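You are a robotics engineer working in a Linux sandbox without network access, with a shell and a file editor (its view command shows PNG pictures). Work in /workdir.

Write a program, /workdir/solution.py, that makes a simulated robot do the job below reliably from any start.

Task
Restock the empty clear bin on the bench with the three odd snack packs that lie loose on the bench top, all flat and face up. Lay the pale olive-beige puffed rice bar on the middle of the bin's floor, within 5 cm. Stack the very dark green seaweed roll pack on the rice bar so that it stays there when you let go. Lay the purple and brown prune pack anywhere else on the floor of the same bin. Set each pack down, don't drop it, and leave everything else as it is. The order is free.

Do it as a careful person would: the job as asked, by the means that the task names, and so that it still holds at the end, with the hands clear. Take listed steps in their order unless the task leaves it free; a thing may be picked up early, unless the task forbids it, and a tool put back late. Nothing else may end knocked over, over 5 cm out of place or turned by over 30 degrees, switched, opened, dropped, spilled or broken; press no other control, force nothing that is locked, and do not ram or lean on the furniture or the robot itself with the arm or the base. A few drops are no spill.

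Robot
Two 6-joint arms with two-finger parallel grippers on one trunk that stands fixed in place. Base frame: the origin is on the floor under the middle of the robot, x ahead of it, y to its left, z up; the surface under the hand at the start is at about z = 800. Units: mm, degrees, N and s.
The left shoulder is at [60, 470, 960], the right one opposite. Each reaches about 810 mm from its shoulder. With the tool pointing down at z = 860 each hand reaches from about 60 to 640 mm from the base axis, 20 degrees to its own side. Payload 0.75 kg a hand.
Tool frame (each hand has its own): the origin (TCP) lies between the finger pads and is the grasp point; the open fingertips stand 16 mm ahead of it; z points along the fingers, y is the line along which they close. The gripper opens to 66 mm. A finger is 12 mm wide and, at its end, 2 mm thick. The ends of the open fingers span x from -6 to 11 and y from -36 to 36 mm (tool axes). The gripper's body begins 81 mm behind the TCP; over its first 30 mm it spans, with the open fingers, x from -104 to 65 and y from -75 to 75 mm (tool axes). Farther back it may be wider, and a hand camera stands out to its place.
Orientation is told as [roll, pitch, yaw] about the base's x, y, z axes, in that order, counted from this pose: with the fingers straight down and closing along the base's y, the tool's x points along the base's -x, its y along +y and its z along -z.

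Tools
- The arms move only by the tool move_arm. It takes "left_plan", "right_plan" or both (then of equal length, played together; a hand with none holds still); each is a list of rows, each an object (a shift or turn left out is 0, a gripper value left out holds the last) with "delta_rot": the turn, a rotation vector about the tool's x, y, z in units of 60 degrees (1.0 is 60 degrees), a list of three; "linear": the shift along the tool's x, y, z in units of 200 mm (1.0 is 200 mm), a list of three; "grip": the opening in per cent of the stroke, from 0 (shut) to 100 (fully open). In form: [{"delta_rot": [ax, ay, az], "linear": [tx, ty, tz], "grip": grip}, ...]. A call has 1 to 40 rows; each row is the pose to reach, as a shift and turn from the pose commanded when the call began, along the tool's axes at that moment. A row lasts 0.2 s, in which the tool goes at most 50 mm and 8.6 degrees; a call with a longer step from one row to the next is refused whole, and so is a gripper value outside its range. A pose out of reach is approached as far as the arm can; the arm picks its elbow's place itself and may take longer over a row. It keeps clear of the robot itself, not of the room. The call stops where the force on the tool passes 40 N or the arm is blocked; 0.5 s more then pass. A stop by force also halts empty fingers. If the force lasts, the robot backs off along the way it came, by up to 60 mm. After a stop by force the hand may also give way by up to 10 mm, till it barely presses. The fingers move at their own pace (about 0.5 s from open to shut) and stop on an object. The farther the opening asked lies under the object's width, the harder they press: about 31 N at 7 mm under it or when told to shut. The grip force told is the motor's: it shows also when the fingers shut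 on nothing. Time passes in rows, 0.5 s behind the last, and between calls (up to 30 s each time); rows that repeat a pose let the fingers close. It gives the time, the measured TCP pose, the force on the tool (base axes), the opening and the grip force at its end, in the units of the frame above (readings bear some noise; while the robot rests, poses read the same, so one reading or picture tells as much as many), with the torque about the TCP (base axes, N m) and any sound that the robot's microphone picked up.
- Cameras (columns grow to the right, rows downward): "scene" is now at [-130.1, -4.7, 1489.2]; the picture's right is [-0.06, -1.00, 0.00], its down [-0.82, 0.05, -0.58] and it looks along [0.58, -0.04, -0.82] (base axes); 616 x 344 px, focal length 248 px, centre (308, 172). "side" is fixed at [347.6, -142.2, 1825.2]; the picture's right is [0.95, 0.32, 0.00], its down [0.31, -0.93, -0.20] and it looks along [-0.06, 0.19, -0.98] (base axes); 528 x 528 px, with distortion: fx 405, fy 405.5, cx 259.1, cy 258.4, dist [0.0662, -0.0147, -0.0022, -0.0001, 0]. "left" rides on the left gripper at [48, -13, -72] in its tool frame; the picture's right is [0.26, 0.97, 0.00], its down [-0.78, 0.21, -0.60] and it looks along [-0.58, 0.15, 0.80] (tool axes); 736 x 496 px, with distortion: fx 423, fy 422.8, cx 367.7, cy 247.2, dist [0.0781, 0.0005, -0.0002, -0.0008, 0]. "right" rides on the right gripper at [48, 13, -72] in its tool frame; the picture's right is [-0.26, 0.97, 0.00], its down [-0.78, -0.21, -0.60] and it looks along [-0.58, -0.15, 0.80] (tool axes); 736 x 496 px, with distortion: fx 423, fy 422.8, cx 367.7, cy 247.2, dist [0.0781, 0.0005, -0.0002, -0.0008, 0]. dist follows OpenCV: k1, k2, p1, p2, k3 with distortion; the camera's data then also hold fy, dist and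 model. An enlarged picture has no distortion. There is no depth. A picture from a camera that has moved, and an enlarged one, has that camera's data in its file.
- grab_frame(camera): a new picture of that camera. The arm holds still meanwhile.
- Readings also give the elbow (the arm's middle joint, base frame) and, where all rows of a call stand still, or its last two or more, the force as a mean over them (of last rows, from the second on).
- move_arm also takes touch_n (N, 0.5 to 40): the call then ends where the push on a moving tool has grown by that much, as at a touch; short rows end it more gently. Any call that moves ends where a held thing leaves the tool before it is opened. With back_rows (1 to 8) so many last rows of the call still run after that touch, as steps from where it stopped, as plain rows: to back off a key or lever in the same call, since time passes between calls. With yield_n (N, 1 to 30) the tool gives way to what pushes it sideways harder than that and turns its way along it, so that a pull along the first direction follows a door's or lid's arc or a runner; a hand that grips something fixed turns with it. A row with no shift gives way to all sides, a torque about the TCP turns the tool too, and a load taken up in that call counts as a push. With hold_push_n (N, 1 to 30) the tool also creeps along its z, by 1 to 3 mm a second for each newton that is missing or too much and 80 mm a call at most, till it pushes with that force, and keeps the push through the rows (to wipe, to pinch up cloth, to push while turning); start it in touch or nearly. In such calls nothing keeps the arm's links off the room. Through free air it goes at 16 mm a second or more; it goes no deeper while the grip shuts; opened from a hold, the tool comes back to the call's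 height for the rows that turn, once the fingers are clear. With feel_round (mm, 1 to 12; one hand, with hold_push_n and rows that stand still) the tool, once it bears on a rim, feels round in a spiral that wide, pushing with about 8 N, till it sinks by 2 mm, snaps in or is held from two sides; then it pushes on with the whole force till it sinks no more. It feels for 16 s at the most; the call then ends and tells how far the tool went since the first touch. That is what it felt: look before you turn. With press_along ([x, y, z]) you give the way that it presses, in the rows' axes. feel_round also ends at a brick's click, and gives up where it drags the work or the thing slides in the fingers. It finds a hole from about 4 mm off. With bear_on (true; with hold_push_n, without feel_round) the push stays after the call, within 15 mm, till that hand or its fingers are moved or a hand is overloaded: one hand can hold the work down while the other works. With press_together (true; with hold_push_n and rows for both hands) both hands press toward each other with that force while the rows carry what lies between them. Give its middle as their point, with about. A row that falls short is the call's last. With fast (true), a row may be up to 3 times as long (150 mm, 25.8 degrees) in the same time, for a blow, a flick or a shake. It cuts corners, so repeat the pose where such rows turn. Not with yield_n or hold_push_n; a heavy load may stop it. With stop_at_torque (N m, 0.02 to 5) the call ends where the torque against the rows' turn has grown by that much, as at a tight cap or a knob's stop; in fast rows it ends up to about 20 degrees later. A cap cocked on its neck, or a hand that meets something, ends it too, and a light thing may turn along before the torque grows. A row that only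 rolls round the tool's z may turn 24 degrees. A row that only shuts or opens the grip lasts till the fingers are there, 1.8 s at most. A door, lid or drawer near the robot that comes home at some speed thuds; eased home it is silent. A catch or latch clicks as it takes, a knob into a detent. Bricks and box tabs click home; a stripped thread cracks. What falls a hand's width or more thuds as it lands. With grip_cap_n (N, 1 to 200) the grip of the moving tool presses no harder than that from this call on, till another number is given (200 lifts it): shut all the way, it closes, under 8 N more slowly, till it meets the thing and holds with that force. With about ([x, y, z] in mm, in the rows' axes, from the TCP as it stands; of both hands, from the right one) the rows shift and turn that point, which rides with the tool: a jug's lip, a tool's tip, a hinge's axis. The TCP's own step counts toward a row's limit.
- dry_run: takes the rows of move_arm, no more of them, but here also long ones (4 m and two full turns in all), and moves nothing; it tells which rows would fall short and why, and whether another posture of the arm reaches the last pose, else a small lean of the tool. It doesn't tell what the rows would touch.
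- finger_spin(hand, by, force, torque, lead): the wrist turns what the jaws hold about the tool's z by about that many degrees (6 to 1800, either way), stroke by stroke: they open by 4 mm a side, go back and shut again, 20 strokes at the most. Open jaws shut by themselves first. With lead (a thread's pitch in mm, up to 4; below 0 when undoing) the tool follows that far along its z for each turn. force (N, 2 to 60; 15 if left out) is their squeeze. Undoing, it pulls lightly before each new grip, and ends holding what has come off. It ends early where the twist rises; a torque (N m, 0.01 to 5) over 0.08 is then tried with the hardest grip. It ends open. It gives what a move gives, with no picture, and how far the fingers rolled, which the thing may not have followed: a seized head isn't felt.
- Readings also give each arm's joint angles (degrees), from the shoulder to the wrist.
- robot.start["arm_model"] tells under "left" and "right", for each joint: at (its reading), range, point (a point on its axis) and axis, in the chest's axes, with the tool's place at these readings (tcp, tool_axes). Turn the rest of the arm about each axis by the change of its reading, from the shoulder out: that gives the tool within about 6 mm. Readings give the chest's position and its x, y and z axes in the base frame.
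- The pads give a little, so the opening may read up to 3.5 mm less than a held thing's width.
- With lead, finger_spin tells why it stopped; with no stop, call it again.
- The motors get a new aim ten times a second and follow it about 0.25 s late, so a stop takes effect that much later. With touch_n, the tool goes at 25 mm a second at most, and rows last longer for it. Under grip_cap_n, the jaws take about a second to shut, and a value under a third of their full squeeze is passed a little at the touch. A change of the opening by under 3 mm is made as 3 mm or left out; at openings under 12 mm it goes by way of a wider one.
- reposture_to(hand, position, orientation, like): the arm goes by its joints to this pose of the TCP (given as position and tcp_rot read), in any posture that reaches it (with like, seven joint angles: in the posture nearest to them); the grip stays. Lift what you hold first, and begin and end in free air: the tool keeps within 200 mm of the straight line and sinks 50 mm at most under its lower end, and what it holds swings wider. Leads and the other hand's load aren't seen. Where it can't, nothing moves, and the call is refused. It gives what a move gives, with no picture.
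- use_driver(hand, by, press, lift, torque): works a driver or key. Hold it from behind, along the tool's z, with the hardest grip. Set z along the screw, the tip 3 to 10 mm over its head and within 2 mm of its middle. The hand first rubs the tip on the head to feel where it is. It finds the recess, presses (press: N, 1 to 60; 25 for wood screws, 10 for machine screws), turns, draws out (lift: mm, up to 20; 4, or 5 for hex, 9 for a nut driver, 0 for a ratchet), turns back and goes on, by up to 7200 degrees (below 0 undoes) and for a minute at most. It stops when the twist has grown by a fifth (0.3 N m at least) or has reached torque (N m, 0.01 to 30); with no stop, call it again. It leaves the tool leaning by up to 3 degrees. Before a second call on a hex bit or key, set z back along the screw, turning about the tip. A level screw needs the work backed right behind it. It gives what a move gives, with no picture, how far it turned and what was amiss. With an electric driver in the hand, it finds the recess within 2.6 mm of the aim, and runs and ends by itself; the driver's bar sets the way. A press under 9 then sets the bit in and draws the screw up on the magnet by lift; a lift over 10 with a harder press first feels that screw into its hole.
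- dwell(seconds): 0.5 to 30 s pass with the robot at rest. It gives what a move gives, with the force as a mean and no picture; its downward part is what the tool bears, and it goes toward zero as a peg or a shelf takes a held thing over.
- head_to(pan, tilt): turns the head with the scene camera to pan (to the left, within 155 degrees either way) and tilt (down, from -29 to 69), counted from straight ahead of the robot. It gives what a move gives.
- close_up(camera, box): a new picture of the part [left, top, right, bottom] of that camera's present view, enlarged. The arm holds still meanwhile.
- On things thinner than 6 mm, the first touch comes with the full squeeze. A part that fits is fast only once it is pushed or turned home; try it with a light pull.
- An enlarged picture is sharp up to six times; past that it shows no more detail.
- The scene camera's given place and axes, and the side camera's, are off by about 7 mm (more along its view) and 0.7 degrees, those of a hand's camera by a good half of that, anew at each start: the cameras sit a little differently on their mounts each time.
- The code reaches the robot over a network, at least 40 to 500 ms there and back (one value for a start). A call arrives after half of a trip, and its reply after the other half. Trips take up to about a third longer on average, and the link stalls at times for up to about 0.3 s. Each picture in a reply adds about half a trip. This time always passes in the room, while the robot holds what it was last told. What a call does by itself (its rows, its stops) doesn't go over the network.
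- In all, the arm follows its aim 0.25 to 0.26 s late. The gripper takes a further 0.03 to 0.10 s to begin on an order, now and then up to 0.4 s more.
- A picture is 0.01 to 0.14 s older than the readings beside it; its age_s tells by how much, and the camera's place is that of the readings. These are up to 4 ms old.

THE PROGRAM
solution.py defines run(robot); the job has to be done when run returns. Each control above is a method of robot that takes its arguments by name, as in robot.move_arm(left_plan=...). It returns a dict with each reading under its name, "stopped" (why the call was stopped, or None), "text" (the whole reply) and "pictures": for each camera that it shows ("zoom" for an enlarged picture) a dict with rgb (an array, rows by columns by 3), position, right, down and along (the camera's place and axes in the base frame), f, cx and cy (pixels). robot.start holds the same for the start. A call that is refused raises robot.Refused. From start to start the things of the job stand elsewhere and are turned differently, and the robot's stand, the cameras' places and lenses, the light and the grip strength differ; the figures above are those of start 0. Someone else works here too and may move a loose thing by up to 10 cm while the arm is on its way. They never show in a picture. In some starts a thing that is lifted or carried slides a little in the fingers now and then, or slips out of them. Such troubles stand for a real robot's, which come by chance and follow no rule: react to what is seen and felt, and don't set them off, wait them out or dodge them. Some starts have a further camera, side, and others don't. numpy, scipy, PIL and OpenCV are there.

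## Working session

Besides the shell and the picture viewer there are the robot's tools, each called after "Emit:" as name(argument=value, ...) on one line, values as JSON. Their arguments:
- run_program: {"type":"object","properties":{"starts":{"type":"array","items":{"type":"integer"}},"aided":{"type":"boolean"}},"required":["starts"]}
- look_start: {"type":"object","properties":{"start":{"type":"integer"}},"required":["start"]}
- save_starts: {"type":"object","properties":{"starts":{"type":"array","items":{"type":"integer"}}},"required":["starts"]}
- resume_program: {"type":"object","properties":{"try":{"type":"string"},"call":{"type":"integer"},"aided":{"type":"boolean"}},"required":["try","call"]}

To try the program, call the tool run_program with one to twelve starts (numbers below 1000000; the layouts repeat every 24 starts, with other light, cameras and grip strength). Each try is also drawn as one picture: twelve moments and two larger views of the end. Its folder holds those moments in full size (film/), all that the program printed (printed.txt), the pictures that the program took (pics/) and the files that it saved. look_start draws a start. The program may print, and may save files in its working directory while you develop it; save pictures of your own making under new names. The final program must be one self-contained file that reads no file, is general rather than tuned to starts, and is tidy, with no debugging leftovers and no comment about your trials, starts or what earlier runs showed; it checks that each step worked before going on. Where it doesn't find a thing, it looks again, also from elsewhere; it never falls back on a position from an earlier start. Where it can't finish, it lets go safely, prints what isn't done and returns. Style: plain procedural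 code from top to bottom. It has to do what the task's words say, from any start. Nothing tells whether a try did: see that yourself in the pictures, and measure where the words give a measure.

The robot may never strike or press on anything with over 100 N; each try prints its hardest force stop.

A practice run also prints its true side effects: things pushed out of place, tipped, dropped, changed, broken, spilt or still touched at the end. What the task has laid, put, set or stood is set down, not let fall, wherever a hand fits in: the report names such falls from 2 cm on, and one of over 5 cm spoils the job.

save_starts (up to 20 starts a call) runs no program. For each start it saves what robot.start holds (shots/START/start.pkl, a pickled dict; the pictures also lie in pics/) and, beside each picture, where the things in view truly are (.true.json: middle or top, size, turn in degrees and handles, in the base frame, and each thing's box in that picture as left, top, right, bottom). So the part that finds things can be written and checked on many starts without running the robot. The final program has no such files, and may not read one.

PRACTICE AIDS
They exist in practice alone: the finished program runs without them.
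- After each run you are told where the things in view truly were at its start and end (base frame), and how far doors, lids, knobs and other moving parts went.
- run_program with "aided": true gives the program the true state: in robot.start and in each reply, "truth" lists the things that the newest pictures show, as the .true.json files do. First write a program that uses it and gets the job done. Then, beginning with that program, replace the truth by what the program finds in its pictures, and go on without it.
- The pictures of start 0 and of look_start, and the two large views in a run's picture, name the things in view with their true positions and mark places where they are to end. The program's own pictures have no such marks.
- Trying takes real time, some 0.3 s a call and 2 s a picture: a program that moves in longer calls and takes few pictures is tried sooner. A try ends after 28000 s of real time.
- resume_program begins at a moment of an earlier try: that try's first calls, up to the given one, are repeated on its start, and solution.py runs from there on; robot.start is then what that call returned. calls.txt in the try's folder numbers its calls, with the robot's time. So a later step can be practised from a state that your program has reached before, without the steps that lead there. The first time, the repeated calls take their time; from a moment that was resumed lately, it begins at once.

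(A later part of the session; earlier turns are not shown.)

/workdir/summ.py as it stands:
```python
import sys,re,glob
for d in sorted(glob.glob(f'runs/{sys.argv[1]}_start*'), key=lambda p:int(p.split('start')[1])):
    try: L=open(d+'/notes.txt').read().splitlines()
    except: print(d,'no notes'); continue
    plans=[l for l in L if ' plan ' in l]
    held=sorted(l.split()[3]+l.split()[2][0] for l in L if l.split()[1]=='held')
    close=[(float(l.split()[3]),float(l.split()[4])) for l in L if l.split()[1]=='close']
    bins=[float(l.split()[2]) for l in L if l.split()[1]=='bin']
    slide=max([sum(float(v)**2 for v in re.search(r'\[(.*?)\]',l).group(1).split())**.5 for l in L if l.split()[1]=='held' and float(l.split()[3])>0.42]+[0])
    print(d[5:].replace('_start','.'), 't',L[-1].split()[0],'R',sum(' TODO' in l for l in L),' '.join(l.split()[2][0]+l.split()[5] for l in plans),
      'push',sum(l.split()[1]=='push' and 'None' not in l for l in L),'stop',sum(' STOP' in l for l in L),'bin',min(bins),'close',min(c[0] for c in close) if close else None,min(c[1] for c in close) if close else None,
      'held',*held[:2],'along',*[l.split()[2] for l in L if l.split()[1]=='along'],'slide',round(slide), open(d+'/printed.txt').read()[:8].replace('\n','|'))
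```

Emit:
run_program(starts=[3,13,19,20,23,18], aided=true)

```text
start 3: the program ran to its end; ended at 181 s after 165 calls; force stops 0; side effects: none; picture: runs/016_start3/film.png
truly, at the start (base frame, mm): puffed rice bar middle [312.0, 306.0, 814.0], turned -128.0 degrees; egg yolk cake bin top [359.0, 62.0, 804.0], turned 91.0 degrees; seaweed roll pack middle [402.0, -272.0, 811.0], turned -68.0 degrees; prune pack middle [303.0, -233.0, 811.0], turned -84.0 degrees; egg yolk cake bin middle [360.0, 62.0, 862.0], turned 91.0 degrees; bayberry key middle [621.0, 65.0, 880.0], slid to -0.0 (shut 0.0, open 2.0); egg cake key middle [621.0, 107.0, 880.0], slid to -0.0 (shut 0.0, open 2.0); cracker key middle [621.0, 23.0, 880.0], slid to -0.0 (shut 0.0, open 2.0); ginger key middle [621.0, 149.0, 880.0], slid to -0.0 (shut 0.0, open 2.0); tare key middle [621.0, -19.0, 880.0], slid to -0.0 (shut 0.0, open 2.0); wafer key middle [621.0, 191.0, 880.0], slid to -0.0 (shut 0.0, open 2.0); print key middle [621.0, -61.0, 880.0], slid to -0.0 (shut 0.0, open 2.0); bayberry sachet middle [565.0, -187.0, 812.0], turned -86.0 degrees; egg cake pack middle [556.0, -288.0, 819.0], turned -93.0 degrees; bayberry sachet middle [540.0, 338.0, 849.0], turned 173.0 degrees; bayberry sachet middle [553.0, 333.0, 825.0], turned -91.0 degrees
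truly, at the end (base frame, mm): puffed rice bar middle [337.0, 63.0, 815.0]; egg yolk cake bin top [358.0, 69.0, 804.0], turned 92.0 degrees; seaweed roll pack middle [348.0, 55.0, 835.0]; prune pack middle [420.0, 92.0, 813.0]; bayberry sachet middle [567.0, 449.0, 880.0], turned 61.0 degrees; bayberry sachet middle [589.0, 466.0, 897.0], turned -92.0 degrees; bayberry sachet middle [563.0, 434.0, 846.0], turned -149.0 degrees; bayberry sachet middle [540.0, 338.0, 849.0], turned 173.0 degrees; bayberry sachet middle [624.0, 450.0, 905.0], turned -74.0 degrees; bayberry sachet middle [569.0, 452.0, 813.0], turned 68.0 degrees; paper bag middle [590.0, -500.0, 890.0]; bayberry sachet middle [602.0, 346.0, 888.0], turned 150.0 degrees; bayberry sachet middle [553.0, 333.0, 825.0], turned -91.0 degrees; bayberry sachet middle [657.0, 467.0, 905.0], turned 88.0 degrees; bayberry sachet middle [604.0, 333.0, 848.0], turned 100.0 degrees; bayberry sachet middle [644.0, 338.0, 909.0], turned -176.0 degrees
truly, parts that move: bayberry key slides from 0 (shut) to 2 (open) mm: -0 at the start, -0 to -0 on the way, -0 at the end; egg cake key slides from 0 (shut) to 2 (open) mm: -0 at the start, -0 to -0 on the way, -0 at the end; cracker key slides from 0 (shut) to 2 (open) mm: -0 at the start, -0 to -0 on the way, -0 at the end; ginger key slides from 0 (shut) to 2 (open) mm: -0 at the start, -0 to -0 on the way, -0 at the end; tare key slides from 0 (shut) to 2 (open) mm: -0 at the start, -0 to -0 on the way, -0 at the end; wafer key slides from 0 (shut) to 2 (open) mm: -0 at the start, -0 to -0 on the way, -0 at the end; print key slides from 0 (shut) to 2 (open) mm: -0 at the start, -0 to -0 on the way, -0 at the end; top middle bench drawer slides from 0 (shut) to 400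 (open) mm: 0 at the start, 0 to 0 on the way, 0 at the end
Done: the three packs lie in the bin as asked.

start 13: the program ran to its end; ended at 593 s after 520 calls; force stops 2, the hardest at 40 N; side effects: none; picture: runs/016_start13/film.png
truly, at the start (base frame, mm): puffed rice bar middle [512.0, 241.0, 814.0], turned 7.0 degrees; egg yolk cake bin top [419.0, 68.0, 804.0], turned 85.0 degrees; seaweed roll pack middle [480.0, -207.0, 811.0], turned -73.0 degrees; prune pack middle [348.0, -184.0, 811.0], turned -136.0 degrees; egg yolk cake bin middle [420.0, 68.0, 862.0], turned 85.0 degrees; egg cake key middle [671.0, 157.0, 880.0], slid to -0.0 (shut 0.0, open 2.0); ginger key middle [671.0, 199.0, 880.0], slid to -0.0 (shut 0.0, open 2.0); bayberry key middle [671.0, 115.0, 880.0], slid to -0.0 (shut 0.0, open 2.0); wafer key middle [671.0, 241.0, 880.0], slid to -0.0 (shut 0.0, open 2.0); cracker key middle [671.0, 73.0, 880.0], slid to -0.0 (shut 0.0, open 2.0); bayberry sachet middle [590.0, 388.0, 849.0], turned 173.0 degrees; tare key middle [671.0, 31.0, 880.0], slid to -0.0 (shut 0.0, open 2.0); bayberry sachet middle [603.0, 383.0, 825.0], turned -91.0 degrees; bayberry sachet middle [615.0, -137.0, 812.0], turned -86.0 degrees; print key middle [671.0, -11.0, 880.0], slid to -0.0 (shut 0.0, open 2.0); egg cake pack middle [606.0, -238.0, 819.0], turned -93.0 degrees
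truly, at the end (base frame, mm): puffed rice bar middle [458.0, 106.0, 816.0]; egg yolk cake bin top [422.0, 86.0, 804.0], turned 86.0 degrees; seaweed roll pack middle [451.0, 100.0, 836.0]; prune pack middle [360.0, 127.0, 813.0]; bayberry sachet middle [615.0, 465.0, 880.0], turned 68.0 degrees; bayberry sachet middle [634.0, 484.0, 897.0], turned -85.0 degrees; bayberry sachet middle [613.0, 449.0, 846.0], turned -142.0 degrees; bayberry sachet middle [603.0, 352.0, 849.0], turned -180.0 degrees; bayberry sachet middle [672.0, 474.0, 905.0], turned -67.0 degrees; bayberry sachet middle [648.0, 471.0, 858.0], turned 90.0 degrees; bayberry sachet middle [617.0, 468.0, 813.0], turned 76.0 degrees; paper bag middle [640.0, -450.0, 890.0]; bayberry sachet middle [616.0, 348.0, 825.0], turned -84.0 degrees; bayberry sachet middle [663.0, 367.0, 888.0], turned 157.0 degrees; bayberry sachet middle [701.0, 494.0, 906.0], turned 96.0 degrees; bayberry sachet middle [647.0, 370.0, 814.0], turned -137.0 degrees
truly, parts that move: egg cake key slides from 0 (shut) to 2 (open) mm: -0 at the start, -0 to -0 on the way, -0 at the end; ginger key slides from 0 (shut) to 2 (open) mm: -0 at the start, -0 to -0 on the way, -0 at the end; bayberry key slides from 0 (shut) to 2 (open) mm: -0 at the start, -0 to -0 on the way, -0 at the end; wafer key slides from 0 (shut) to 2 (open) mm: -0 at the start, -0 to -0 on the way, -0 at the end; cracker key slides from 0 (shut) to 2 (open) mm: -0 at the start, -0 to -0 on the way, -0 at the end; tare key slides from 0 (shut) to 2 (open) mm: -0 at the start, -0 to -0 on the way, -0 at the end; print key slides from 0 (shut) to 2 (open) mm: -0 at the start, -0 to -0 on the way, -0 at the end; top middle bench drawer slides from 0 (shut) to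 400 (open) mm: 0 at the start, 0 to 0 on the way, 0 at the end
Done: the three packs lie in the bin as asked.

start 19: the program ran to its end; ended at 292 s after 257 calls; force stops 0; side effects: none; picture: runs/016_start19/film.png
truly, at the start (base frame, mm): puffed rice bar middle [399.0, 268.0, 814.0], turned 124.0 degrees; egg yolk cake bin top [377.0, 37.0, 804.0], turned -109.0 degrees; seaweed roll pack middle [338.0, -264.0, 811.0], turned -13.0 degrees; prune pack middle [258.0, -379.0, 811.0], turned -108.0 degrees; egg yolk cake bin middle [376.0, 37.0, 862.0], turned -109.0 degrees; egg cake key middle [621.0, 57.0, 880.0], slid to -0.0 (shut 0.0, open 2.0); ginger key middle [621.0, 99.0, 880.0], slid to -0.0 (shut 0.0, open 2.0); bayberry key middle [621.0, 15.0, 880.0], slid to -0.0 (shut 0.0, open 2.0); wafer key middle [621.0, 141.0, 880.0], slid to -0.0 (shut 0.0, open 2.0); cracker key middle [621.0, -27.0, 880.0], slid to -0.0 (shut 0.0, open 2.0); tare key middle [621.0, -69.0, 880.0], slid to -0.0 (shut 0.0, open 2.0); bayberry sachet middle [540.0, 288.0, 849.0], turned 173.0 degrees; print key middle [621.0, -111.0, 880.0], slid to -0.0 (shut 0.0, open 2.0); bayberry sachet middle [553.0, 283.0, 825.0], turned -91.0 degrees; bayberry sachet middle [602.0, 296.0, 888.0], turned 150.0 degrees; bayberry sachet middle [604.0, 283.0, 848.0], turned 100.0 degrees
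truly, at the end (base frame, mm): puffed rice bar middle [411.0, 45.0, 815.0]; egg yolk cake bin top [380.0, 38.0, 804.0], turned -108.0 degrees; seaweed roll pack middle [413.0, 43.0, 836.0]; prune pack middle [317.0, 66.0, 813.0]; bayberry sachet middle [567.0, 399.0, 880.0], turned 61.0 degrees; bayberry sachet middle [589.0, 416.0, 897.0], turned -92.0 degrees; bayberry sachet middle [563.0, 384.0, 846.0], turned -149.0 degrees; bayberry sachet middle [624.0, 400.0, 905.0], turned -74.0 degrees; bayberry sachet middle [540.0, 288.0, 849.0], turned 173.0 degrees; bayberry sachet middle [601.0, 401.0, 858.0], turned 82.0 degrees; bayberry sachet middle [569.0, 402.0, 813.0], turned 68.0 degrees; paper bag middle [590.0, -550.0, 890.0]; bayberry sachet middle [602.0, 296.0, 888.0], turned 150.0 degrees; egg cake pack middle [556.0, -338.0, 819.0], turned -93.0 degrees; bayberry sachet middle [657.0, 417.0, 905.0], turned 88.0 degrees; bayberry sachet middle [553.0, 283.0, 825.0], turned -91.0 degrees
truly, parts that move: egg cake key slides from 0 (shut) to 2 (open) mm: -0 at the start, -0 to -0 on the way, -0 at the end; ginger key slides from 0 (shut) to 2 (open) mm: -0 at the start, -0 to -0 on the way, -0 at the end; bayberry key slides from 0 (shut) to 2 (open) mm: -0 at the start, -0 to -0 on the way, -0 at the end; wafer key slides from 0 (shut) to 2 (open) mm: -0 at the start, -0 to -0 on the way, -0 at the end; cracker key slides from 0 (shut) to 2 (open) mm: -0 at the start, -0 to -0 on the way, -0 at the end; tare key slides from 0 (shut) to 2 (open) mm: -0 at the start, -0 to -0 on the way, -0 at the end; print key slides from 0 (shut) to 2 (open) mm: -0 at the start, -0 to -0 on the way, -0 at the end; top middle bench drawer slides from 0 (shut) to 400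 (open) mm: 0 at the start, 0 to 0 on the way, 0 at the end
Done: the three packs lie in the bin as asked.

start 20: the program ran to its end; ended at 301 s after 219 calls; force stops 1, the hardest at 40 N; side effects: none; picture: runs/016_start20/film.png
truly, at the start (base frame, mm): puffed rice bar middle [316.0, 235.0, 814.0], turned 82.0 degrees; egg yolk cake bin top [450.0, -50.0, 804.0], turned -90.0 degrees; seaweed roll pack middle [464.0, -306.0, 811.0], turned -46.0 degrees; prune pack middle [327.0, -220.0, 811.0], turned -23.0 degrees; egg yolk cake bin middle [448.0, -50.0, 862.0], turned -90.0 degrees; egg cake key middle [671.0, 57.0, 880.0], slid to -0.0 (shut 0.0, open 2.0); ginger key middle [671.0, 99.0, 880.0], slid to -0.0 (shut 0.0, open 2.0); bayberry key middle [671.0, 15.0, 880.0], slid to -0.0 (shut 0.0, open 2.0); wafer key middle [671.0, 141.0, 880.0], slid to -0.0 (shut 0.0, open 2.0); bayberry sachet middle [590.0, 288.0, 849.0], turned 173.0 degrees; cracker key middle [671.0, -27.0, 880.0], slid to -0.0 (shut 0.0, open 2.0); bayberry sachet middle [603.0, 283.0, 825.0], turned -91.0 degrees; tare key middle [671.0, -69.0, 880.0], slid to -0.0 (shut 0.0, open 2.0); print key middle [671.0, -111.0, 880.0], slid to -0.0 (shut 0.0, open 2.0); bayberry sachet middle [652.0, 295.0, 888.0], turned 150.0 degrees; bayberry sachet middle [654.0, 283.0, 848.0], turned 100.0 degrees
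truly, at the end (base frame, mm): puffed rice bar middle [437.0, -63.0, 816.0]; egg yolk cake bin top [463.0, -49.0, 804.0], turned -90.0 degrees; seaweed roll pack middle [432.0, -53.0, 835.0]; prune pack middle [529.0, -28.0, 813.0]; bayberry sachet middle [617.0, 399.0, 880.0], turned 61.0 degrees; bayberry sachet middle [639.0, 416.0, 897.0], turned -92.0 degrees; bayberry sachet middle [613.0, 384.0, 846.0], turned -149.0 degrees; bayberry sachet middle [590.0, 288.0, 849.0], turned 173.0 degrees; bayberry sachet middle [674.0, 400.0, 905.0], turned -74.0 degrees; paper bag middle [640.0, -550.0, 890.0]; bayberry sachet middle [603.0, 283.0, 825.0], turned -91.0 degrees; egg cake pack middle [606.0, -338.0, 819.0], turned -93.0 degrees; bayberry sachet middle [652.0, 295.0, 888.0], turned 150.0 degrees; bayberry sachet middle [707.0, 417.0, 905.0], turned 88.0 degrees
truly, parts that move: egg cake key slides from 0 (shut) to 2 (open) mm: -0 at the start, -0 to -0 on the way, -0 at the end; ginger key slides from 0 (shut) to 2 (open) mm: -0 at the start, -0 to -0 on the way, -0 at the end; bayberry key slides from 0 (shut) to 2 (open) mm: -0 at the start, -0 to -0 on the way, -0 at the end; wafer key slides from 0 (shut) to 2 (open) mm: -0 at the start, -0 to -0 on the way, -0 at the end; cracker key slides from 0 (shut) to 2 (open) mm: -0 at the start, -0 to -0 on the way, -0 at the end; tare key slides from 0 (shut) to 2 (open) mm: -0 at the start, -0 to -0 on the way, -0 at the end; print key slides from 0 (shut) to 2 (open) mm: -0 at the start, -0 to -0 on the way, -0 at the end; top middle bench drawer slides from 0 (shut) to 400 (open) mm: 0 at the start, 0 to 0 on the way, 0 at the end
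Done: the three packs lie in the bin as asked.

start 23: the program ran to its end; ended at 242 s after 176 calls; force stops 1, the hardest at 40 N; side effects: none; picture: runs/016_start23/film.png
truly, at the start (base frame, mm): puffed rice bar middle [293.0, 360.0, 814.0], turned 70.0 degrees; egg yolk cake bin top [394.0, 114.0, 804.0], turned -93.0 degrees; seaweed roll pack middle [432.0, -130.0, 811.0], turned 37.0 degrees; prune pack middle [277.0, -291.0, 811.0], turned 114.0 degrees; egg yolk cake bin middle [393.0, 114.0, 862.0], turned -93.0 degrees; bayberry sachet middle [565.0, -137.0, 812.0], turned -86.0 degrees; egg cake pack middle [556.0, -238.0, 819.0], turned -93.0 degrees; print key middle [621.0, -11.0, 880.0], slid to -0.0 (shut 0.0, open 2.0); returns tray middle [600.0, -195.0, 815.0], turned -90.0 degrees; tare key middle [621.0, 31.0, 880.0], slid to -0.0 (shut 0.0, open 2.0); cracker key middle [621.0, 73.0, 880.0], slid to -0.0 (shut 0.0, open 2.0); egg cake key middle [621.0, 157.0, 880.0], slid to -0.0 (shut 0.0, open 2.0); ginger key middle [621.0, 199.0, 880.0], slid to -0.0 (shut 0.0, open 2.0); bayberry key middle [621.0, 115.0, 880.0], slid to -0.0 (shut 0.0, open 2.0); wafer key middle [621.0, 241.0, 880.0], slid to -0.0 (shut 0.0, open 2.0); soda cracker pack middle [645.0, -240.0, 816.0], turned -88.0 degrees
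truly, at the end (base frame, mm): puffed rice bar middle [421.0, 149.0, 816.0]; egg yolk cake bin top [408.0, 125.0, 804.0], turned -91.0 degrees; seaweed roll pack middle [424.0, 144.0, 837.0]; prune pack middle [331.0, 124.0, 813.0]; bayberry sachet middle [567.0, 499.0, 880.0], turned 61.0 degrees; bayberry sachet middle [540.0, 388.0, 849.0], turned 173.0 degrees; bayberry sachet middle [589.0, 516.0, 897.0], turned -92.0 degrees; bayberry sachet middle [563.0, 484.0, 846.0], turned -149.0 degrees; bayberry sachet middle [602.0, 396.0, 888.0], turned 150.0 degrees; bayberry sachet middle [553.0, 383.0, 825.0], turned -91.0 degrees; bayberry sachet middle [624.0, 500.0, 905.0], turned -74.0 degrees; bayberry sachet middle [601.0, 501.0, 858.0], turned 82.0 degrees; paper bag middle [590.0, -450.0, 890.0]; bayberry sachet middle [569.0, 502.0, 813.0], turned 68.0 degrees; bayberry sachet middle [604.0, 383.0, 848.0], turned 100.0 degrees; bayberry sachet middle [644.0, 388.0, 909.0], turned -176.0 degrees
truly, parts that move: print key slides from 0 (shut) to 2 (open) mm: -0 at the start, -0 to -0 on the way, -0 at the end; tare key slides from 0 (shut) to 2 (open) mm: -0 at the start, -0 to -0 on the way, -0 at the end; cracker key slides from 0 (shut) to 2 (open) mm: -0 at the start, -0 to -0 on the way, -0 at the end; egg cake key slides from 0 (shut) to 2 (open) mm: -0 at the start, -0 to -0 on the way, -0 at the end; ginger key slides from 0 (shut) to 2 (open) mm: -0 at the start, -0 to -0 on the way, -0 at the end; bayberry key slides from 0 (shut) to 2 (open) mm: -0 at the start, -0 to -0 on the way, -0 at the end; wafer key slides from 0 (shut) to 2 (open) mm: -0 at the start, -0 to -0 on the way, -0 at the end; top middle bench drawer slides from 0 (shut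) to 400 (open) mm: 0 at the start, 0 to 0 on the way, 0 at the end
Done: the three packs lie in the bin as asked.

start 18: the program ran to its end; ended at 515 s after 447 calls; force stops 0; side effects: none; picture: runs/016_start18/film.png
truly, at the start (base frame, mm): puffed rice bar middle [333.0, 266.0, 814.0], turned 50.0 degrees; egg yolk cake bin top [400.0, 50.0, 804.0], turned -90.0 degrees; seaweed roll pack middle [391.0, -147.0, 811.0], turned 141.0 degrees; prune pack middle [251.0, -138.0, 811.0], turned -94.0 degrees; egg yolk cake bin middle [399.0, 50.0, 862.0], turned -90.0 degrees; bayberry key middle [621.0, 115.0, 880.0], slid to -0.0 (shut 0.0, open 2.0); egg cake key middle [621.0, 157.0, 880.0], slid to -0.0 (shut 0.0, open 2.0); cracker key middle [621.0, 73.0, 880.0], slid to -0.0 (shut 0.0, open 2.0); ginger key middle [621.0, 199.0, 880.0], slid to -0.0 (shut 0.0, open 2.0); egg cake pack middle [556.0, -238.0, 819.0], turned -93.0 degrees; tare key middle [621.0, 31.0, 880.0], slid to -0.0 (shut 0.0, open 2.0); bayberry sachet middle [565.0, -137.0, 812.0], turned -86.0 degrees; wafer key middle [621.0, 241.0, 880.0], slid to -0.0 (shut 0.0, open 2.0); print key middle [621.0, -11.0, 880.0], slid to -0.0 (shut 0.0, open 2.0); returns tray middle [600.0, -195.0, 815.0], turned -90.0 degrees; bayberry sachet middle [540.0, 388.0, 849.0], turned 173.0 degrees
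truly, at the end (base frame, mm): puffed rice bar middle [384.0, 61.0, 815.0]; egg yolk cake bin top [407.0, 47.0, 804.0], turned -89.0 degrees; seaweed roll pack middle [393.0, 69.0, 836.0]; prune pack middle [493.0, 46.0, 813.0]; bayberry sachet middle [567.0, 499.0, 880.0], turned 61.0 degrees; bayberry sachet middle [540.0, 388.0, 849.0], turned 173.0 degrees; bayberry sachet middle [589.0, 516.0, 897.0], turned -92.0 degrees; bayberry sachet middle [563.0, 484.0, 846.0], turned -149.0 degrees; bayberry sachet middle [602.0, 395.0, 888.0], turned 150.0 degrees; bayberry sachet middle [553.0, 383.0, 825.0], turned -91.0 degrees; bayberry sachet middle [624.0, 500.0, 905.0], turned -74.0 degrees; paper bag middle [590.0, -450.0, 890.0]; bayberry sachet middle [601.0, 501.0, 858.0], turned 82.0 degrees; bayberry sachet middle [570.0, 502.0, 813.0], turned 68.0 degrees; bayberry sachet middle [604.0, 383.0, 848.0], turned 100.0 degrees; bayberry sachet middle [644.0, 388.0, 909.0], turned -176.0 degrees
truly, parts that move: bayberry key slides from 0 (shut) to 2 (open) mm: -0 at the start, -0 to -0 on the way, -0 at the end; egg cake key slides from 0 (shut) to 2 (open) mm: -0 at the start, -0 to -0 on the way, -0 at the end; cracker key slides from 0 (shut) to 2 (open) mm: -0 at the start, -0 to -0 on the way, -0 at the end; ginger key slides from 0 (shut) to 2 (open) mm: -0 at the start, -0 to -0 on the way, -0 at the end; tare key slides from 0 (shut) to 2 (open) mm: -0 at the start, -0 to -0 on the way, -0 at the end; wafer key slides from 0 (shut) to 2 (open) mm: -0 at the start, -0 to -0 on the way, -0 at the end; print key slides from 0 (shut) to 2 (open) mm: -0 at the start, -0 to -0 on the way, -0 at the end; top middle bench drawer slides from 0 (shut) to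 400 (open) mm: 0 at the start, 0 to 0 on the way, 0 at the end
Done: the three packs lie in the bin as asked.
```

```bash
cd /workdir; ls; python summ.py 016
```

```text
act.py
build.py
data.py
dev.py
ed.py
exp_force.py
feas.py
geo.py
log_tail.py
mont.py
mot.py
my
pics
plan.py
runs
shots
solution.py
src.py
src_v1.py
src_v2.py
src_v3.py
start0
summ.py
t1.py
t10.py
t11.py
t2.py
t20.py
t21.py
t22.py
t23.py
t3.py
t4.py
t5.py
t6.py
t7.py
t8.py
t9.py
tab.py
test1.py
test2.py
vis.py
016.3 t 178 R 4 r0.02 p0.18 s0.07 push 0 stop 2 bin 0.93 close 0.33 0.7 held 0.68s 0.70s along slide 4 Done: th
016.13 t 589 R 11 r0.59 r0.59 p0.17 s0.19 s0.04 s0.05 s0.8 s0.81 s3.6 s0.11 s0.11 push 5 stop 3 bin 0.89 close 0.18 0.08 held 0.21s 0.26s along 0.28 0.84 0.47 0.14 0.96 slide 5 Done: th
016.18 t 513 R 15 r0.05 p0.71 p0.71 p0.71 p0.71 p0.71 p0.71 p0.71 p0.71 p0.71 p0.71 p0.28 p0.31 s0.04 push 10 stop 10 bin 0.94 close 0.2 0.75 held 0.33s 0.43s along 0.97 slide 5 Done: th
016.19 t 287 R 6 r0.05 p0.05 p0.11 p0.11 s0.04 push 0 stop 0 bin 0.92 close 0.39 0.76 held 0.14p 0.15p along -0.04 0.11 slide 5 Done: th
016.20 t 295 R 5 r0.02 p0.41 p0.48 s0.05 push 2 stop 1 bin 0.89 close 0.3 0.86 held 0.22p 0.27p along 0.74 0.16 slide 12 Done: th
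016.23 t 235 R 4 r0.03 p0.34 s0.17 s0.31 push 0 stop 2 bin 0.95 close 0.39 0.71 held 0.63r 0.66r along slide 2 Done: th
```

```bash
cd /workdir; sed -n 1,420p src.py
```

```text
"""Restocks the empty clear bin: rice bar in the middle, seaweed pack on top of it, prune pack beside them.

The program looks over the bench, does the first thing that is still amiss, and looks again, until all is in place.
Units are mm and degrees. A hand's pose is x, y, z, roll, lean, yaw; a pack is x, y, z, yaw, tilt; the bin is x, y, yaw.
"""
import itertools

import cv2
import numpy as np
from scipy import ndimage
from scipy.spatial.transform import Rotation

BENCH_Z = 800.0
FLOOR_Z = BENCH_Z + 4
BIN_HALF = (158, 108)
PACK_SIZE = {'rice': (104, 58, 28), 'seaweed': (104, 58, 22), 'prune': (104, 56, 22)}
PACK_HALF = (52, 29)
WAIST = {'rice': 2.0, 'seaweed': 2.1, 'prune': 1.1}
# Mean and spread of each pack's main colour and of its mark, against the bench, as tones() gives them.
PRINT = {'rice': (((-0.5, 0.03, -0.22), (0.25, 0.04, 0.07)), ((-0.25, -0.01, -0.04), (0.25, 0.04, 0.07))),
         'seaweed': (((-1.15, -0.05, -0.18), (0.35, 0.04, 0.09)), ((-0.8, -0.07, -0.6), (0.35, 0.05, 0.2))),
         'prune': (((-0.68, 0.16, -0.07), (0.3, 0.06, 0.08)), ((-0.6, 0.18, 0.27), (0.3, 0.08, 0.11)))}
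STACK_RISE = 23.0
GOAL_WORDS = {'middle': "on the middle of the bin's floor", 'aside': "on the bin's floor", 'stack': 'on the rice bar'}
MAX_ROUNDS = 16

SHOULDER = {'left': np.array([60, 470, 960.0]), 'right': np.array([60, -470, 960.0])}
PARK = {'left': (300, 470, 1070, 0, 0, 0), 'right': (280, -440, 1090, 0, 0, 0)}
REACH, WRIST = 590.0, 200.0
OPEN = 66.0
# The packs are soft: a set opening carries them, a set force would crush them.
HOLD = {'rice': 41.0, 'seaweed': 38.0, 'prune': 35.0}
TIP_GAP = 1.5
TRAVEL_Z = 975.0
LEANS = (-10, 0, 10, 20, 30, 40)
TURNS = np.arange(0, 360, 15)
UP = np.array([0, 0, 1.0])
CLUTTER_CORNER, CLUTTER_CELL = np.array([150, -600, BENCH_Z]), np.array([6, 6, 30])


# Geometry

def wrap(degrees):
    return (degrees + 180) % 360 - 180


def turn(axis, degrees):
    return Rotation.from_euler(axis, degrees, degrees=True).as_matrix()


def tool_axes(pose):
    """Lean tips the top of the tool toward its own x."""
    return turn('yxz', [-pose[4], pose[3], pose[5]]) @ np.diag([-1.0, 1, -1])


def bearing(hand, places):
    d = np.asarray(places)[..., :2] - SHOULDER[hand][:2]
    return np.degrees(np.arctan2(d[..., 1], d[..., 0]))


def unwound(hand, pose):
    """The same pose with its yaw counted from the arm's own direction, so that the wrist never winds up."""
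    return np.r_[pose[:5], bearing(hand, pose) + wrap(pose[5] - bearing(hand, pose))]


def raised(pose, z):
    return np.r_[pose[:2], z, pose[3:]]


def backed(pose, distance):
    return np.r_[pose[:3] - distance * tool_axes(pose)[:, 2], pose[3:]]


def from_bin(job, points):
    return np.asarray(points) @ turn('z', job['bin'][2]).T + [*job['bin'][:2], BENCH_Z]


def bin_local(job, places):
    return (np.asarray(places)[..., :2] - job['bin'][:2]) @ turn('z', job['bin'][2])[:2, :2]


def in_bin(job, places):
    return np.all(np.abs(bin_local(job, places)) < BIN_HALF, axis=-1)


def gap_to_box(points, box, half, top, side=1):
    """Least room (negative for a clash) between sets of points and an upright box at (x, y, yaw).

    With side -1 the points belong inside its walls. Room in height counts more, since it is better known."""
    local = (points[..., :2] - np.float32(box[:2])) @ np.float32(turn('z', box[2])[:2, :2])
    over_x, over_y = np.abs(local[..., 0]) - half[0], np.abs(local[..., 1]) - half[1]
    level = side * (np.hypot(np.maximum(over_x, 0), np.maximum(over_y, 0)) + np.minimum(np.maximum(over_x, over_y), 0))
    above = 1.6 * (points[..., 2] - (top(local) if callable(top) else top))
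    return (np.hypot(np.maximum(level, 0), np.maximum(above, 0)) + np.minimum(np.maximum(level, above), 0)).min(-1)


def wall_top(local):
    return BENCH_Z + np.where((local[..., 0] < -120) & (np.abs(local[..., 1]) < 85), 95, 125)


def gap_to_pack(points, pack):
    return gap_to_box(points, pack[[0, 1, 3]], PACK_HALF, pack[2] + 12)


def pack_rim(pack):
    return pack_outline('rice')[0][1::3, 0] @ turn('z', pack[3]).T + pack[:3]


def gap_between(pack, other):
    """The room between two packs as seen from above."""
    grid = np.array(list(itertools.product(np.linspace(-52, 52, 9), np.linspace(-28, 28, 5), [0])))
    return gap_to_box(grid @ turn('z', pack[3]).T + pack[:3], other[[0, 1, 3]], PACK_HALF, np.inf)


# Shapes

def pillow(name, u, v, pinch=0.0):
    """Points on a pack's upper face in its own frame, for u and v from -1 to 1. Fingers pinch its waist."""
    length, width, height = PACK_SIZE[name]
    half = width / 2 - WAIST[name] * (1 - u * u) - pinch * np.exp(-(u / 0.4) ** 2)
    rise = np.maximum(1 - np.abs(u / 0.88) ** 3, 0) ** 0.75 * (1 - np.abs(v) ** 2.5) ** 0.6
    return np.stack([u * (length / 2 - 0.7), v * half, rise * height / 2], -1)


def pack_outline(name, pinch=0.0):
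    """For places round a pack's seam: the points that may form its silhouette there, and the seam's direction."""
    long, short = np.linspace(-0.95, 0.95, 22), np.linspace(-0.9, 0.9, 12)
    u = np.r_[long, np.ones(12), -long, -np.ones(12)][:, None]
    v = np.r_[-np.ones(22), short, np.ones(22), -short][:, None]
    inward, end = np.array([1, 0.93, 0.85, 0.75, 0.6]), np.abs(u) == 1
    upper = pillow(name, u * np.where(end, inward, 1), v * np.where(end, 1, inward), pinch)
    ahead = np.repeat([(1, 0, 0), (0, 1, 0), (-1, 0, 0), (0, -1, 0)], [22, 12, 22, 12], 0)
    return np.concatenate([upper, upper * [1, 1, -1]], 1), ahead


def print_regions(name, u, v):
    """Where a pack's main colour and its mark lie, for places u, v (mm) on it."""
    body = (np.abs(u) < 51) & (np.abs(v) < 27)
    mark = {'rice': (np.abs(u) < 20) & (np.abs(v) < 13), 'seaweed': np.hypot((u - 28) / 12, v / 17) < 1,
            'prune': (u > 6) & (u < 45)}[name]
    return body & ~mark, body & mark


def finger_corners(opening, side):
    corners = np.array([(-14.8, 36.3, -20), (-2.5, 33, 16), (7.4, 33, 16), (7.4, 35.5, 16), (14.7, 51.6, -20)])
    return (corners + [0, (opening - OPEN) / 2, 0]) * [1, side, 1]


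def finger_outline():
    """The open fingers' silhouette as the hand's camera sees it, in the tool frame."""
    rim, ahead = [], []
    for side in (1, -1):
        corners = finger_corners(OPEN, side)[::side]
        for a, b in zip(corners, corners[1:]):
            if np.linalg.norm(b - a) > 5:
                rim += list(np.linspace(a, b, 14)[1:-1])
                ahead += [(a - b) / np.linalg.norm(b - a)] * 12
    return np.array(rim)[:, None], np.array(ahead)


def hand_hull(hand):
    """Points along the edges of the open gripper, its cameras and its wrist, in the tool frame."""
    eye = -13 if hand == 'left' else 13
    edges = []
    for x, y, z in (((-22, 20), (-75, 75), (-71, -98)), ((45, 65), (eye - 10, eye + 10), (-66, -92)),
                    ((-104, -60), (-22, 22), (-92, -145)), ((-35, 35), (-35, 35), (-135, -230))):
        corners = list(itertools.product(x, y, z))
        edges += [(a, b) for a, b in itertools.combinations(corners, 2) if np.not_equal(a, b).sum() == 1]
    for sx, sy in itertools.product((1, -1), (1, -1)):
        knee = (15 * sx, 52 * sy, -20)
        edges += [((2 + 5 * sx, 36 * sy, 16), knee), (knee, (22 * sx, 62 * sy, -71))]
    points = np.vstack([np.linspace(a, b, int(np.linalg.norm(np.subtract(a, b)) / 30) + 2) for a, b in edges])
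    return np.unique(points.round(), axis=0)


def bin_wires():
    """Points on the bin's rims and upright edges, their directions and their wires' numbers. Its x points to the back."""
    wires = [[(158, -108, 125), (158, 108, 125)]]
    for y in (-108, 108):
        wires += [[(158, y, 125), (0, y, 125)], [(-158, y, 95), (-158, y * 0.42, 95)],
                  [(0, y, 125), (-120, y, 125), (-140, y, 120), (-153, y, 109), (-158, y, 95)],
                  [(-158, y, 95), (-158, y, 0)], [(158, y, 125), (158, y, 0)]]
    points, ahead, number = [], [], []
    for k, wire in enumerate(wires):
        for a, b in zip(np.array(wire, float), np.array(wire[1:], float)):
            count = int(np.linalg.norm(b - a) / 14) + 1
            points += [a + (b - a) * (i + 0.5) / count for i in range(count)]
            ahead += [(b - a) / np.linalg.norm(b - a)] * count
            number += [k] * count
    return np.array(points), np.array(ahead), np.array(number)


# Reading pictures

def project(cam, points):
    """Pixel places (column, row) of points."""
    d = np.asarray(points, float) - cam['position']
    depth = np.maximum(d @ cam['along'], 1.0)
    x, y = d @ cam['right'] / depth, d @ cam['down'] / depth
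    if 'dist' in cam:
        k1, k2, p1, p2 = cam['dist'][:4]
        r2 = np.minimum(x * x + y * y, 4.0)
        gain = 1 + k1 * r2 + k2 * r2 * r2
        x, y = x * gain + 2 * p1 * x * y + p2 * (r2 + 2 * x * x), y * gain + p1 * (r2 + 2 * y * y) + 2 * p2 * x * y
    return np.stack([cam['cx'] + cam['f'] * x, cam['cy'] + cam.get('fy', cam['f']) * y], -1) - 0.5


def along_ray(cam, point, z):
    """The point at height z that the camera sees in the same place."""
    return cam['position'] + (point - cam['position']) * (z - cam['position'][2]) / (point[2] - cam['position'][2])


def moved_camera(cam, rot, pos):
    return dict(cam, position=rot @ cam['position'] + pos, **{k: rot @ cam[k] for k in ('right', 'down', 'along')})


def sample(image, pixels):
    return cv2.remap(np.float32(image), np.float32(pixels), None, cv2.INTER_LINEAR)


def tones(cam, blur=1.0):
    """Log brightness, red over green and blue over green; the light only adds a constant to each."""
    r, g, b = np.log(cv2.GaussianBlur(np.float32(cam['rgb']), (0, 0), blur) + 5).transpose(2, 0, 1)
    return np.dstack([(r + g + b) / 3, r - g, b - g])


def bench_tone(colours):
    return np.median(colours[colours[:, 0] >= np.percentile(colours[:, 0], 60)], 0)


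def silhouette(cam, points, grow=0):
    mask = np.zeros(cam['rgb'].shape[:2], np.uint8)
    cv2.fillConvexPoly(mask, cv2.convexHull(np.int32(project(cam, np.reshape(points, (-1, 3))).round())), 1)
    return cv2.dilate(mask, np.ones((2 * grow + 1, 2 * grow + 1)))


def pack_silhouette(cam, name, pack, grow=0):
    return silhouette(cam, pack_outline(name)[0] @ turn('z', pack[3]).T + pack[:3], grow)


def fit_outline(cam, inside, usable, rim, ahead, pose, start, slack, reach):
    """Moves a rigid outline onto the border of the region 'inside', seeking 'reach' pixels to either side.

    A pose is a rotation matrix and a position here; slack (mm, degrees) holds it near the pose 'start'.
    Returns the pose, the share of the visible outline that lies on a border, and the share that is visible."""
    planes = tones(cam) * [1, 3, 3]
    steps = np.arange(-reach - 8, reach + 9)
    rot, pos = pose
    for spread in (reach / 2, reach / 4, 3, 1.5):
        world = rim @ rot.T + pos
        pixels = project(cam, world)
        along = project(cam, world[:, 0] + ahead @ rot.T) - pixels[:, 0]
        normal = np.c_[-along[:, 1], along[:, 0]] / np.linalg.norm(along, axis=1, keepdims=True)
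        outermost = np.arange(len(rim)), np.einsum('nkj,nj->nk', pixels, normal).argmax(1)
        world, pixels = world[outermost], pixels[outermost]
        moved = [world + e for e in np.eye(3)] + [world + np.cross(np.radians(e), world - pos) for e in np.eye(3)]
        slope = np.stack([((project(cam, m) - pixels) * normal).sum(1) for m in moved], 1)
        line = pixels[:, None] + steps[:, None] * normal[:, None]
        seen = ndimage.minimum_filter1d(sample(usable, line), 7) > 0.9
        sharp = np.linalg.norm(np.gradient(sample(planes, line), axis=1), axis=2)
        drop = ndimage.correlate1d(sample(inside, line), np.r_[np.ones(8), 0, -np.ones(8)] / 8)
        border = np.maximum(drop, 0) ** 2 * sharp / (sharp + 0.06) * seen
        off = np.r_[pos - start[1], Rotation.from_matrix(rot @ start[0].T).as_rotvec(degrees=True)]
        change = np.zeros(6)
        for _ in range(8):
            weight = border * np.exp(-0.5 * ((steps - (slope @ change)[:, None]) / spread) ** 2)
            aim = weight @ steps / (weight.sum(1) + 1e-9)
            trust = weight.sum(1) / (weight.sum(1) + 0.2) / (2 * spread) ** 2
            change = np.linalg.solve(slope.T * trust @ slope + np.diag(1 / np.square(slack)),
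                                     slope.T @ (trust * aim) - off / np.square(slack))
        rot, pos = Rotation.from_rotvec(change[3:], degrees=True).as_matrix() @ rot, pos + change[:3]
    shown = seen[:, len(steps) // 2]
    return (rot, pos), (weight.sum(1)[shown] > 0.2).sum() / max(shown.sum(), 1), shown.mean()


def fit_pack(cam, usable, name, pose, slack):
    """Fits a pack's outline, fresh or with the waist that fingers leave. The pose, how well it fits, how much is seen."""
    return max((fit_waisted(cam, usable, name, pose, slack, pinch) for pinch in (0, 4)), key=lambda found: found[1])


def fit_waisted(cam, usable, name, pose, slack, pinch):
    """Fits one outline, telling the pack from what lies round it by the colours of this very picture."""
    rim, ahead = pack_outline(name, pinch)
    cells = np.int32(np.clip((tones(cam, 1.5) - [1.5, -1.2, -1.4]) / [0.2, 0.06, 0.06], 0, 39)) @ [1600, 40, 1]
    start = pose
    for margin in (8, 3):
        scale = cam['f'] / max((pose[1] - cam['position']) @ cam['along'], 50)
        mask = silhouette(cam, rim @ pose[0].T + pose[1])
        depth = (cv2.distanceTransform(mask, cv2.DIST_L2, 3) - cv2.distanceTransform(1 - mask, cv2.DIST_L2, 3)) / scale
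        own, other = [ndimage.gaussian_filter(np.bincount(cells[zone & (usable > 0)], minlength=40 ** 3)
                                              .reshape(40, 40, 40) / (zone.sum() + 1.0), 0.8).ravel()
                      for zone in (depth > margin / 2 + pinch, (depth < -margin / 2) & (depth > -20))]
        inside = ((own + 1e-7) / (own + other + 2e-7))[cells]
        pose, fit, shown = fit_outline(cam, inside, usable, rim, ahead, pose, start, slack, int(margin * scale) + 6)
    return pose, fit, shown


def as_pack(rot, pos):
    return np.r_[pos, np.degrees(np.arctan2(rot[1, 0], rot[0, 0])), np.degrees(np.arccos(min(rot[2, 2], 1)))]


def search_pack(cam, usable, name, middle, half, yaws):
    """The best match of a pack's colours within 'half' of the point 'middle': its score and the pack."""
    xs, ys = [middle[k] + np.arange(-half[k] - 66, half[k] + 67, 3.0) for k in (0, 1)]
    grid = np.stack(np.broadcast_arrays(xs[None], ys[:, None], middle[2] + PACK_SIZE[name][2] / 4), -1)
    pixels = project(cam, grid)
    seen = np.float32(sample(usable, pixels) > 0.9)
    best = 0.0, np.r_[middle, 0, 0]
    if seen.sum() < 300:
        return best
    colours = sample(tones(cam, 1.2 * cam['f'] / np.linalg.norm(middle - cam['position'])), pixels)
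    colours -= bench_tone(colours[seen > 0])
    likes = [np.float32(seen * np.exp(-0.25 * (((colours - mean) / spread) ** 2).sum(-1))) for mean, spread in PRINT[name]]
    for yaw in yaws:
        u, v = np.tensordot(turn('z', -yaw)[:2, :2], np.meshgrid(np.arange(-66, 67, 3), np.arange(-66, 67, 3)), 1)
        main, mark = print_regions(name, u, v)
        ring = (np.abs(u) < 62) & (np.abs(v) < 39) & ~((np.abs(u) < 54) & (np.abs(v) < 31))
        in_main, in_mark, shown, in_ring, ring_shown = [
            cv2.matchTemplate(image, np.float32(region), cv2.TM_CCORR) for image, region in
            ((likes[0], main), (likes[1], mark), (seen, main | mark), (likes[0], ring), (seen, ring))]
        score = (in_main + in_mark) / (0.75 * shown + 0.25 * (main | mark).sum()) - 0.6 * in_ring / (ring_shown + 20)
        if score.max() > best[0]:
            row, column = np.unravel_index(score.argmax(), score.shape)
            best = float(score.max()), np.array([xs[column + 22], ys[row + 22], middle[2], yaw, 0])
    return best


def face_pattern(cam, name, rot, pos, margin=0):
    """The fine pattern on the middle of a pack's face, spread out flat at a pixel a mm."""
    u, v = np.meshgrid(np.arange(-30 - margin, 31 + margin), np.arange(-16 - margin // 4, 17 + margin // 4))
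    z = pillow(name, np.clip(u / 52, -0.6, 0.6), np.clip(v / 29, -0.55, 0.55))[..., 2]
    flat = sample(cam['light'], project(cam, np.dstack([u, v, z]) @ rot.T + pos))
    return np.tanh((cv2.GaussianBlur(flat, (0, 0), 0.7) - cv2.GaussianBlur(flat, (0, 0), 3)) / 0.1)


def line_maps(cam):
    """How much each pixel looks like a thin dark line on a plain ground, for twelve directions."""
    light = tones(cam, 0.5)[..., 0]
    x, y = np.meshgrid(np.arange(-10, 11), np.arange(-10, 11))
    maps = []
    for angle in np.radians(np.arange(0, 180, 15)):
        along, across = x * np.cos(angle) + y * np.sin(angle), (y * np.cos(angle) - x * np.sin(angle)) / 1.4
        bell = np.exp(-0.5 * (across ** 2 + (along / 4) ** 2))
        kernel = (across ** 2 - (across ** 2 * bell).sum() / bell.sum()) * bell
        maps.append(cv2.filter2D(light, -1, kernel / bell.sum()))
    maps = np.array(maps)
    busy = cv2.GaussianBlur(np.abs(maps).mean(0), (0, 0), 6) + 2 * np.percentile(np.abs(maps), 40) + 1e-5
    return np.clip(maps / busy / 2, 0, 1)


def match_bin(cam, maps, middle, xs, ys, yaws):
    """For each yaw, the shift from 'middle' at which the bin's wires lie best on lines: (score, x, y, yaw), best first."""
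    points, ahead, number = bin_wires()
    share = np.eye(number.max() + 1)[number] / np.bincount(number)
    places = middle + np.array([(x, y, 0) for x in xs for y in ys])
    found = []
    for yaw in yaws:
        world = places[:, None] + points @ turn('z', yaw).T
        pixels = project(cam, world)
        along = project(cam, world + ahead @ turn('z', yaw).T) - pixels
        way = np.int32(np.round(np.degrees(np.arctan2(along[..., 1], along[..., 0])) / 15)) % 12
        column, row = np.int32(np.clip(pixels.round(), 0, np.array(maps.shape[:0:-1]) - 1)).transpose(2, 0, 1)
        score = np.sqrt(maps[way, row, column] @ share + 0.05) @ np.bincount(number) / len(number)
        found.append((score.max(), *places[score.argmax(), :2], yaw))
    return sorted(found, reverse=True)


def label_seen(cam, x, y, yaw):
    """How well the place of the front wall's label card stands out in colour from the bin's floor."""
    card = [[(-160, u, v) for u in range(-30, 31, 6)] for v in range(45, 85, 5)]
    floor = [[(u, v, 0) for u in range(-140, 141, 10)] for v in range(-90, 91, 10)]
    card, floor = [sample(tones(cam)[..., 2], project(cam, np.array(p) @ turn('z', yaw).T + [x, y, BENCH_Z]))
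                   for p in (card, floor)]
    return np.clip(np.abs(card - np.median(floor)) / 0.15, 0, 1).mean()


def search_bin(cam, middle, half, yaws):
    """The best match of the clear bin, either way round, within 'half' of the place 'middle': its score and the bin."""
    maps, near, found = line_maps(cam), np.arange(-8, 8.1, 1.0), []
    wide = ndimage.maximum_filter(maps, (1, 5, 5))
    xs, ys = [np.arange(-h, h + 1, 7) for h in half]
    for flip in (0, 180):
        for _, x, y, yaw in match_bin(cam, wide, np.r_[middle, BENCH_Z], xs, ys, yaws + flip)[:3]:
            for z in BENCH_Z + np.array([-14, 0, 14]):
                start = along_ray(cam, np.array([x, y, BENCH_Z]), z)
                score, *place, turned = match_bin(cam, maps, start, 2 * near, near[::2], yaw + np.arange(-2, 2.1, 0.5))[0]
                place = along_ray(cam, np.r_[place, z], BENCH_Z)[:2]
                found.append((score + 0.2 * label_seen(cam, *place, turned), *place, turned))
    return max(found)[0], np.array(max(found)[1:])


def clutter_map(job, cam):
    """For several heights, the distance to whatever else may stand that high on the bench.

    A column is taken as filled as far up as the camera sees no bench behind it. The green tray is known to be low."""
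    grid = CLUTTER_CORNER + np.moveaxis(np.indices((100, 200, 7)), 0, -1) * CLUTTER_CELL
    pixels = project(cam, grid)
    colours = tones(cam, 1.5)
    colours -= bench_tone(sample(colours, pixels[20:60, 30:170, 0]).reshape(-1, 3))
    busy = np.uint8((np.hypot(colours[..., 1], colours[..., 2]) > 0.11) | (colours[..., 0] < -0.55))
    for name, pack in job['packs'].items():
        busy &= 1 - pack_silhouette(cam, name, pack, 7)
    busy &= 1 - silhouette(cam, from_bin(job, bin_wires()[0]), 2)
    busy = cv2.morphologyEx(busy, cv2.MORPH_CLOSE, np.ones((15, 15)))
    filled = np.cumprod(sample(busy, pixels.reshape(100, -1, 2)).reshape(100, 200, 7) > 0.5, 2) > 0
    job['bench'] = ndimage.distance_transform_edt(~filled[..., 0]) * CLUTTER_CELL[0]
    filled &= (np.cumsum(~filled[..., 0], 0) > 15)[..., None]
    green = ndimage.binary_opening(sample(colours[..., 1], pixels[..., 0, :]) < -0.3, iterations=1)
    if green.any():
        tray = cv2.fillConvexPoly(np.zeros(green.shape, np.uint8), cv2.convexHull(cv2.findNonZero(np.uint8(green))), 1)
        filled[ndimage.binary_dilation(tray, iterations=4), 2:] = False
    filled[-1] = True
    return np.dstack([ndimage.distance_transform_edt(~f) - ndimage.distance_transform_edt(f)
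                      for f in np.moveaxis(filled, 2, 0)]) * CLUTTER_CELL[0]


def clutter_cells(job, points):
    cells = np.int32(np.floor((points - CLUTTER_CORNER) / CLUTTER_CELL + [0.5, 0.5, 0]))
    return tuple(np.moveaxis(np.clip(cells, 0, np.array(job['clutter'].shape) - 1), -1, 0))
```

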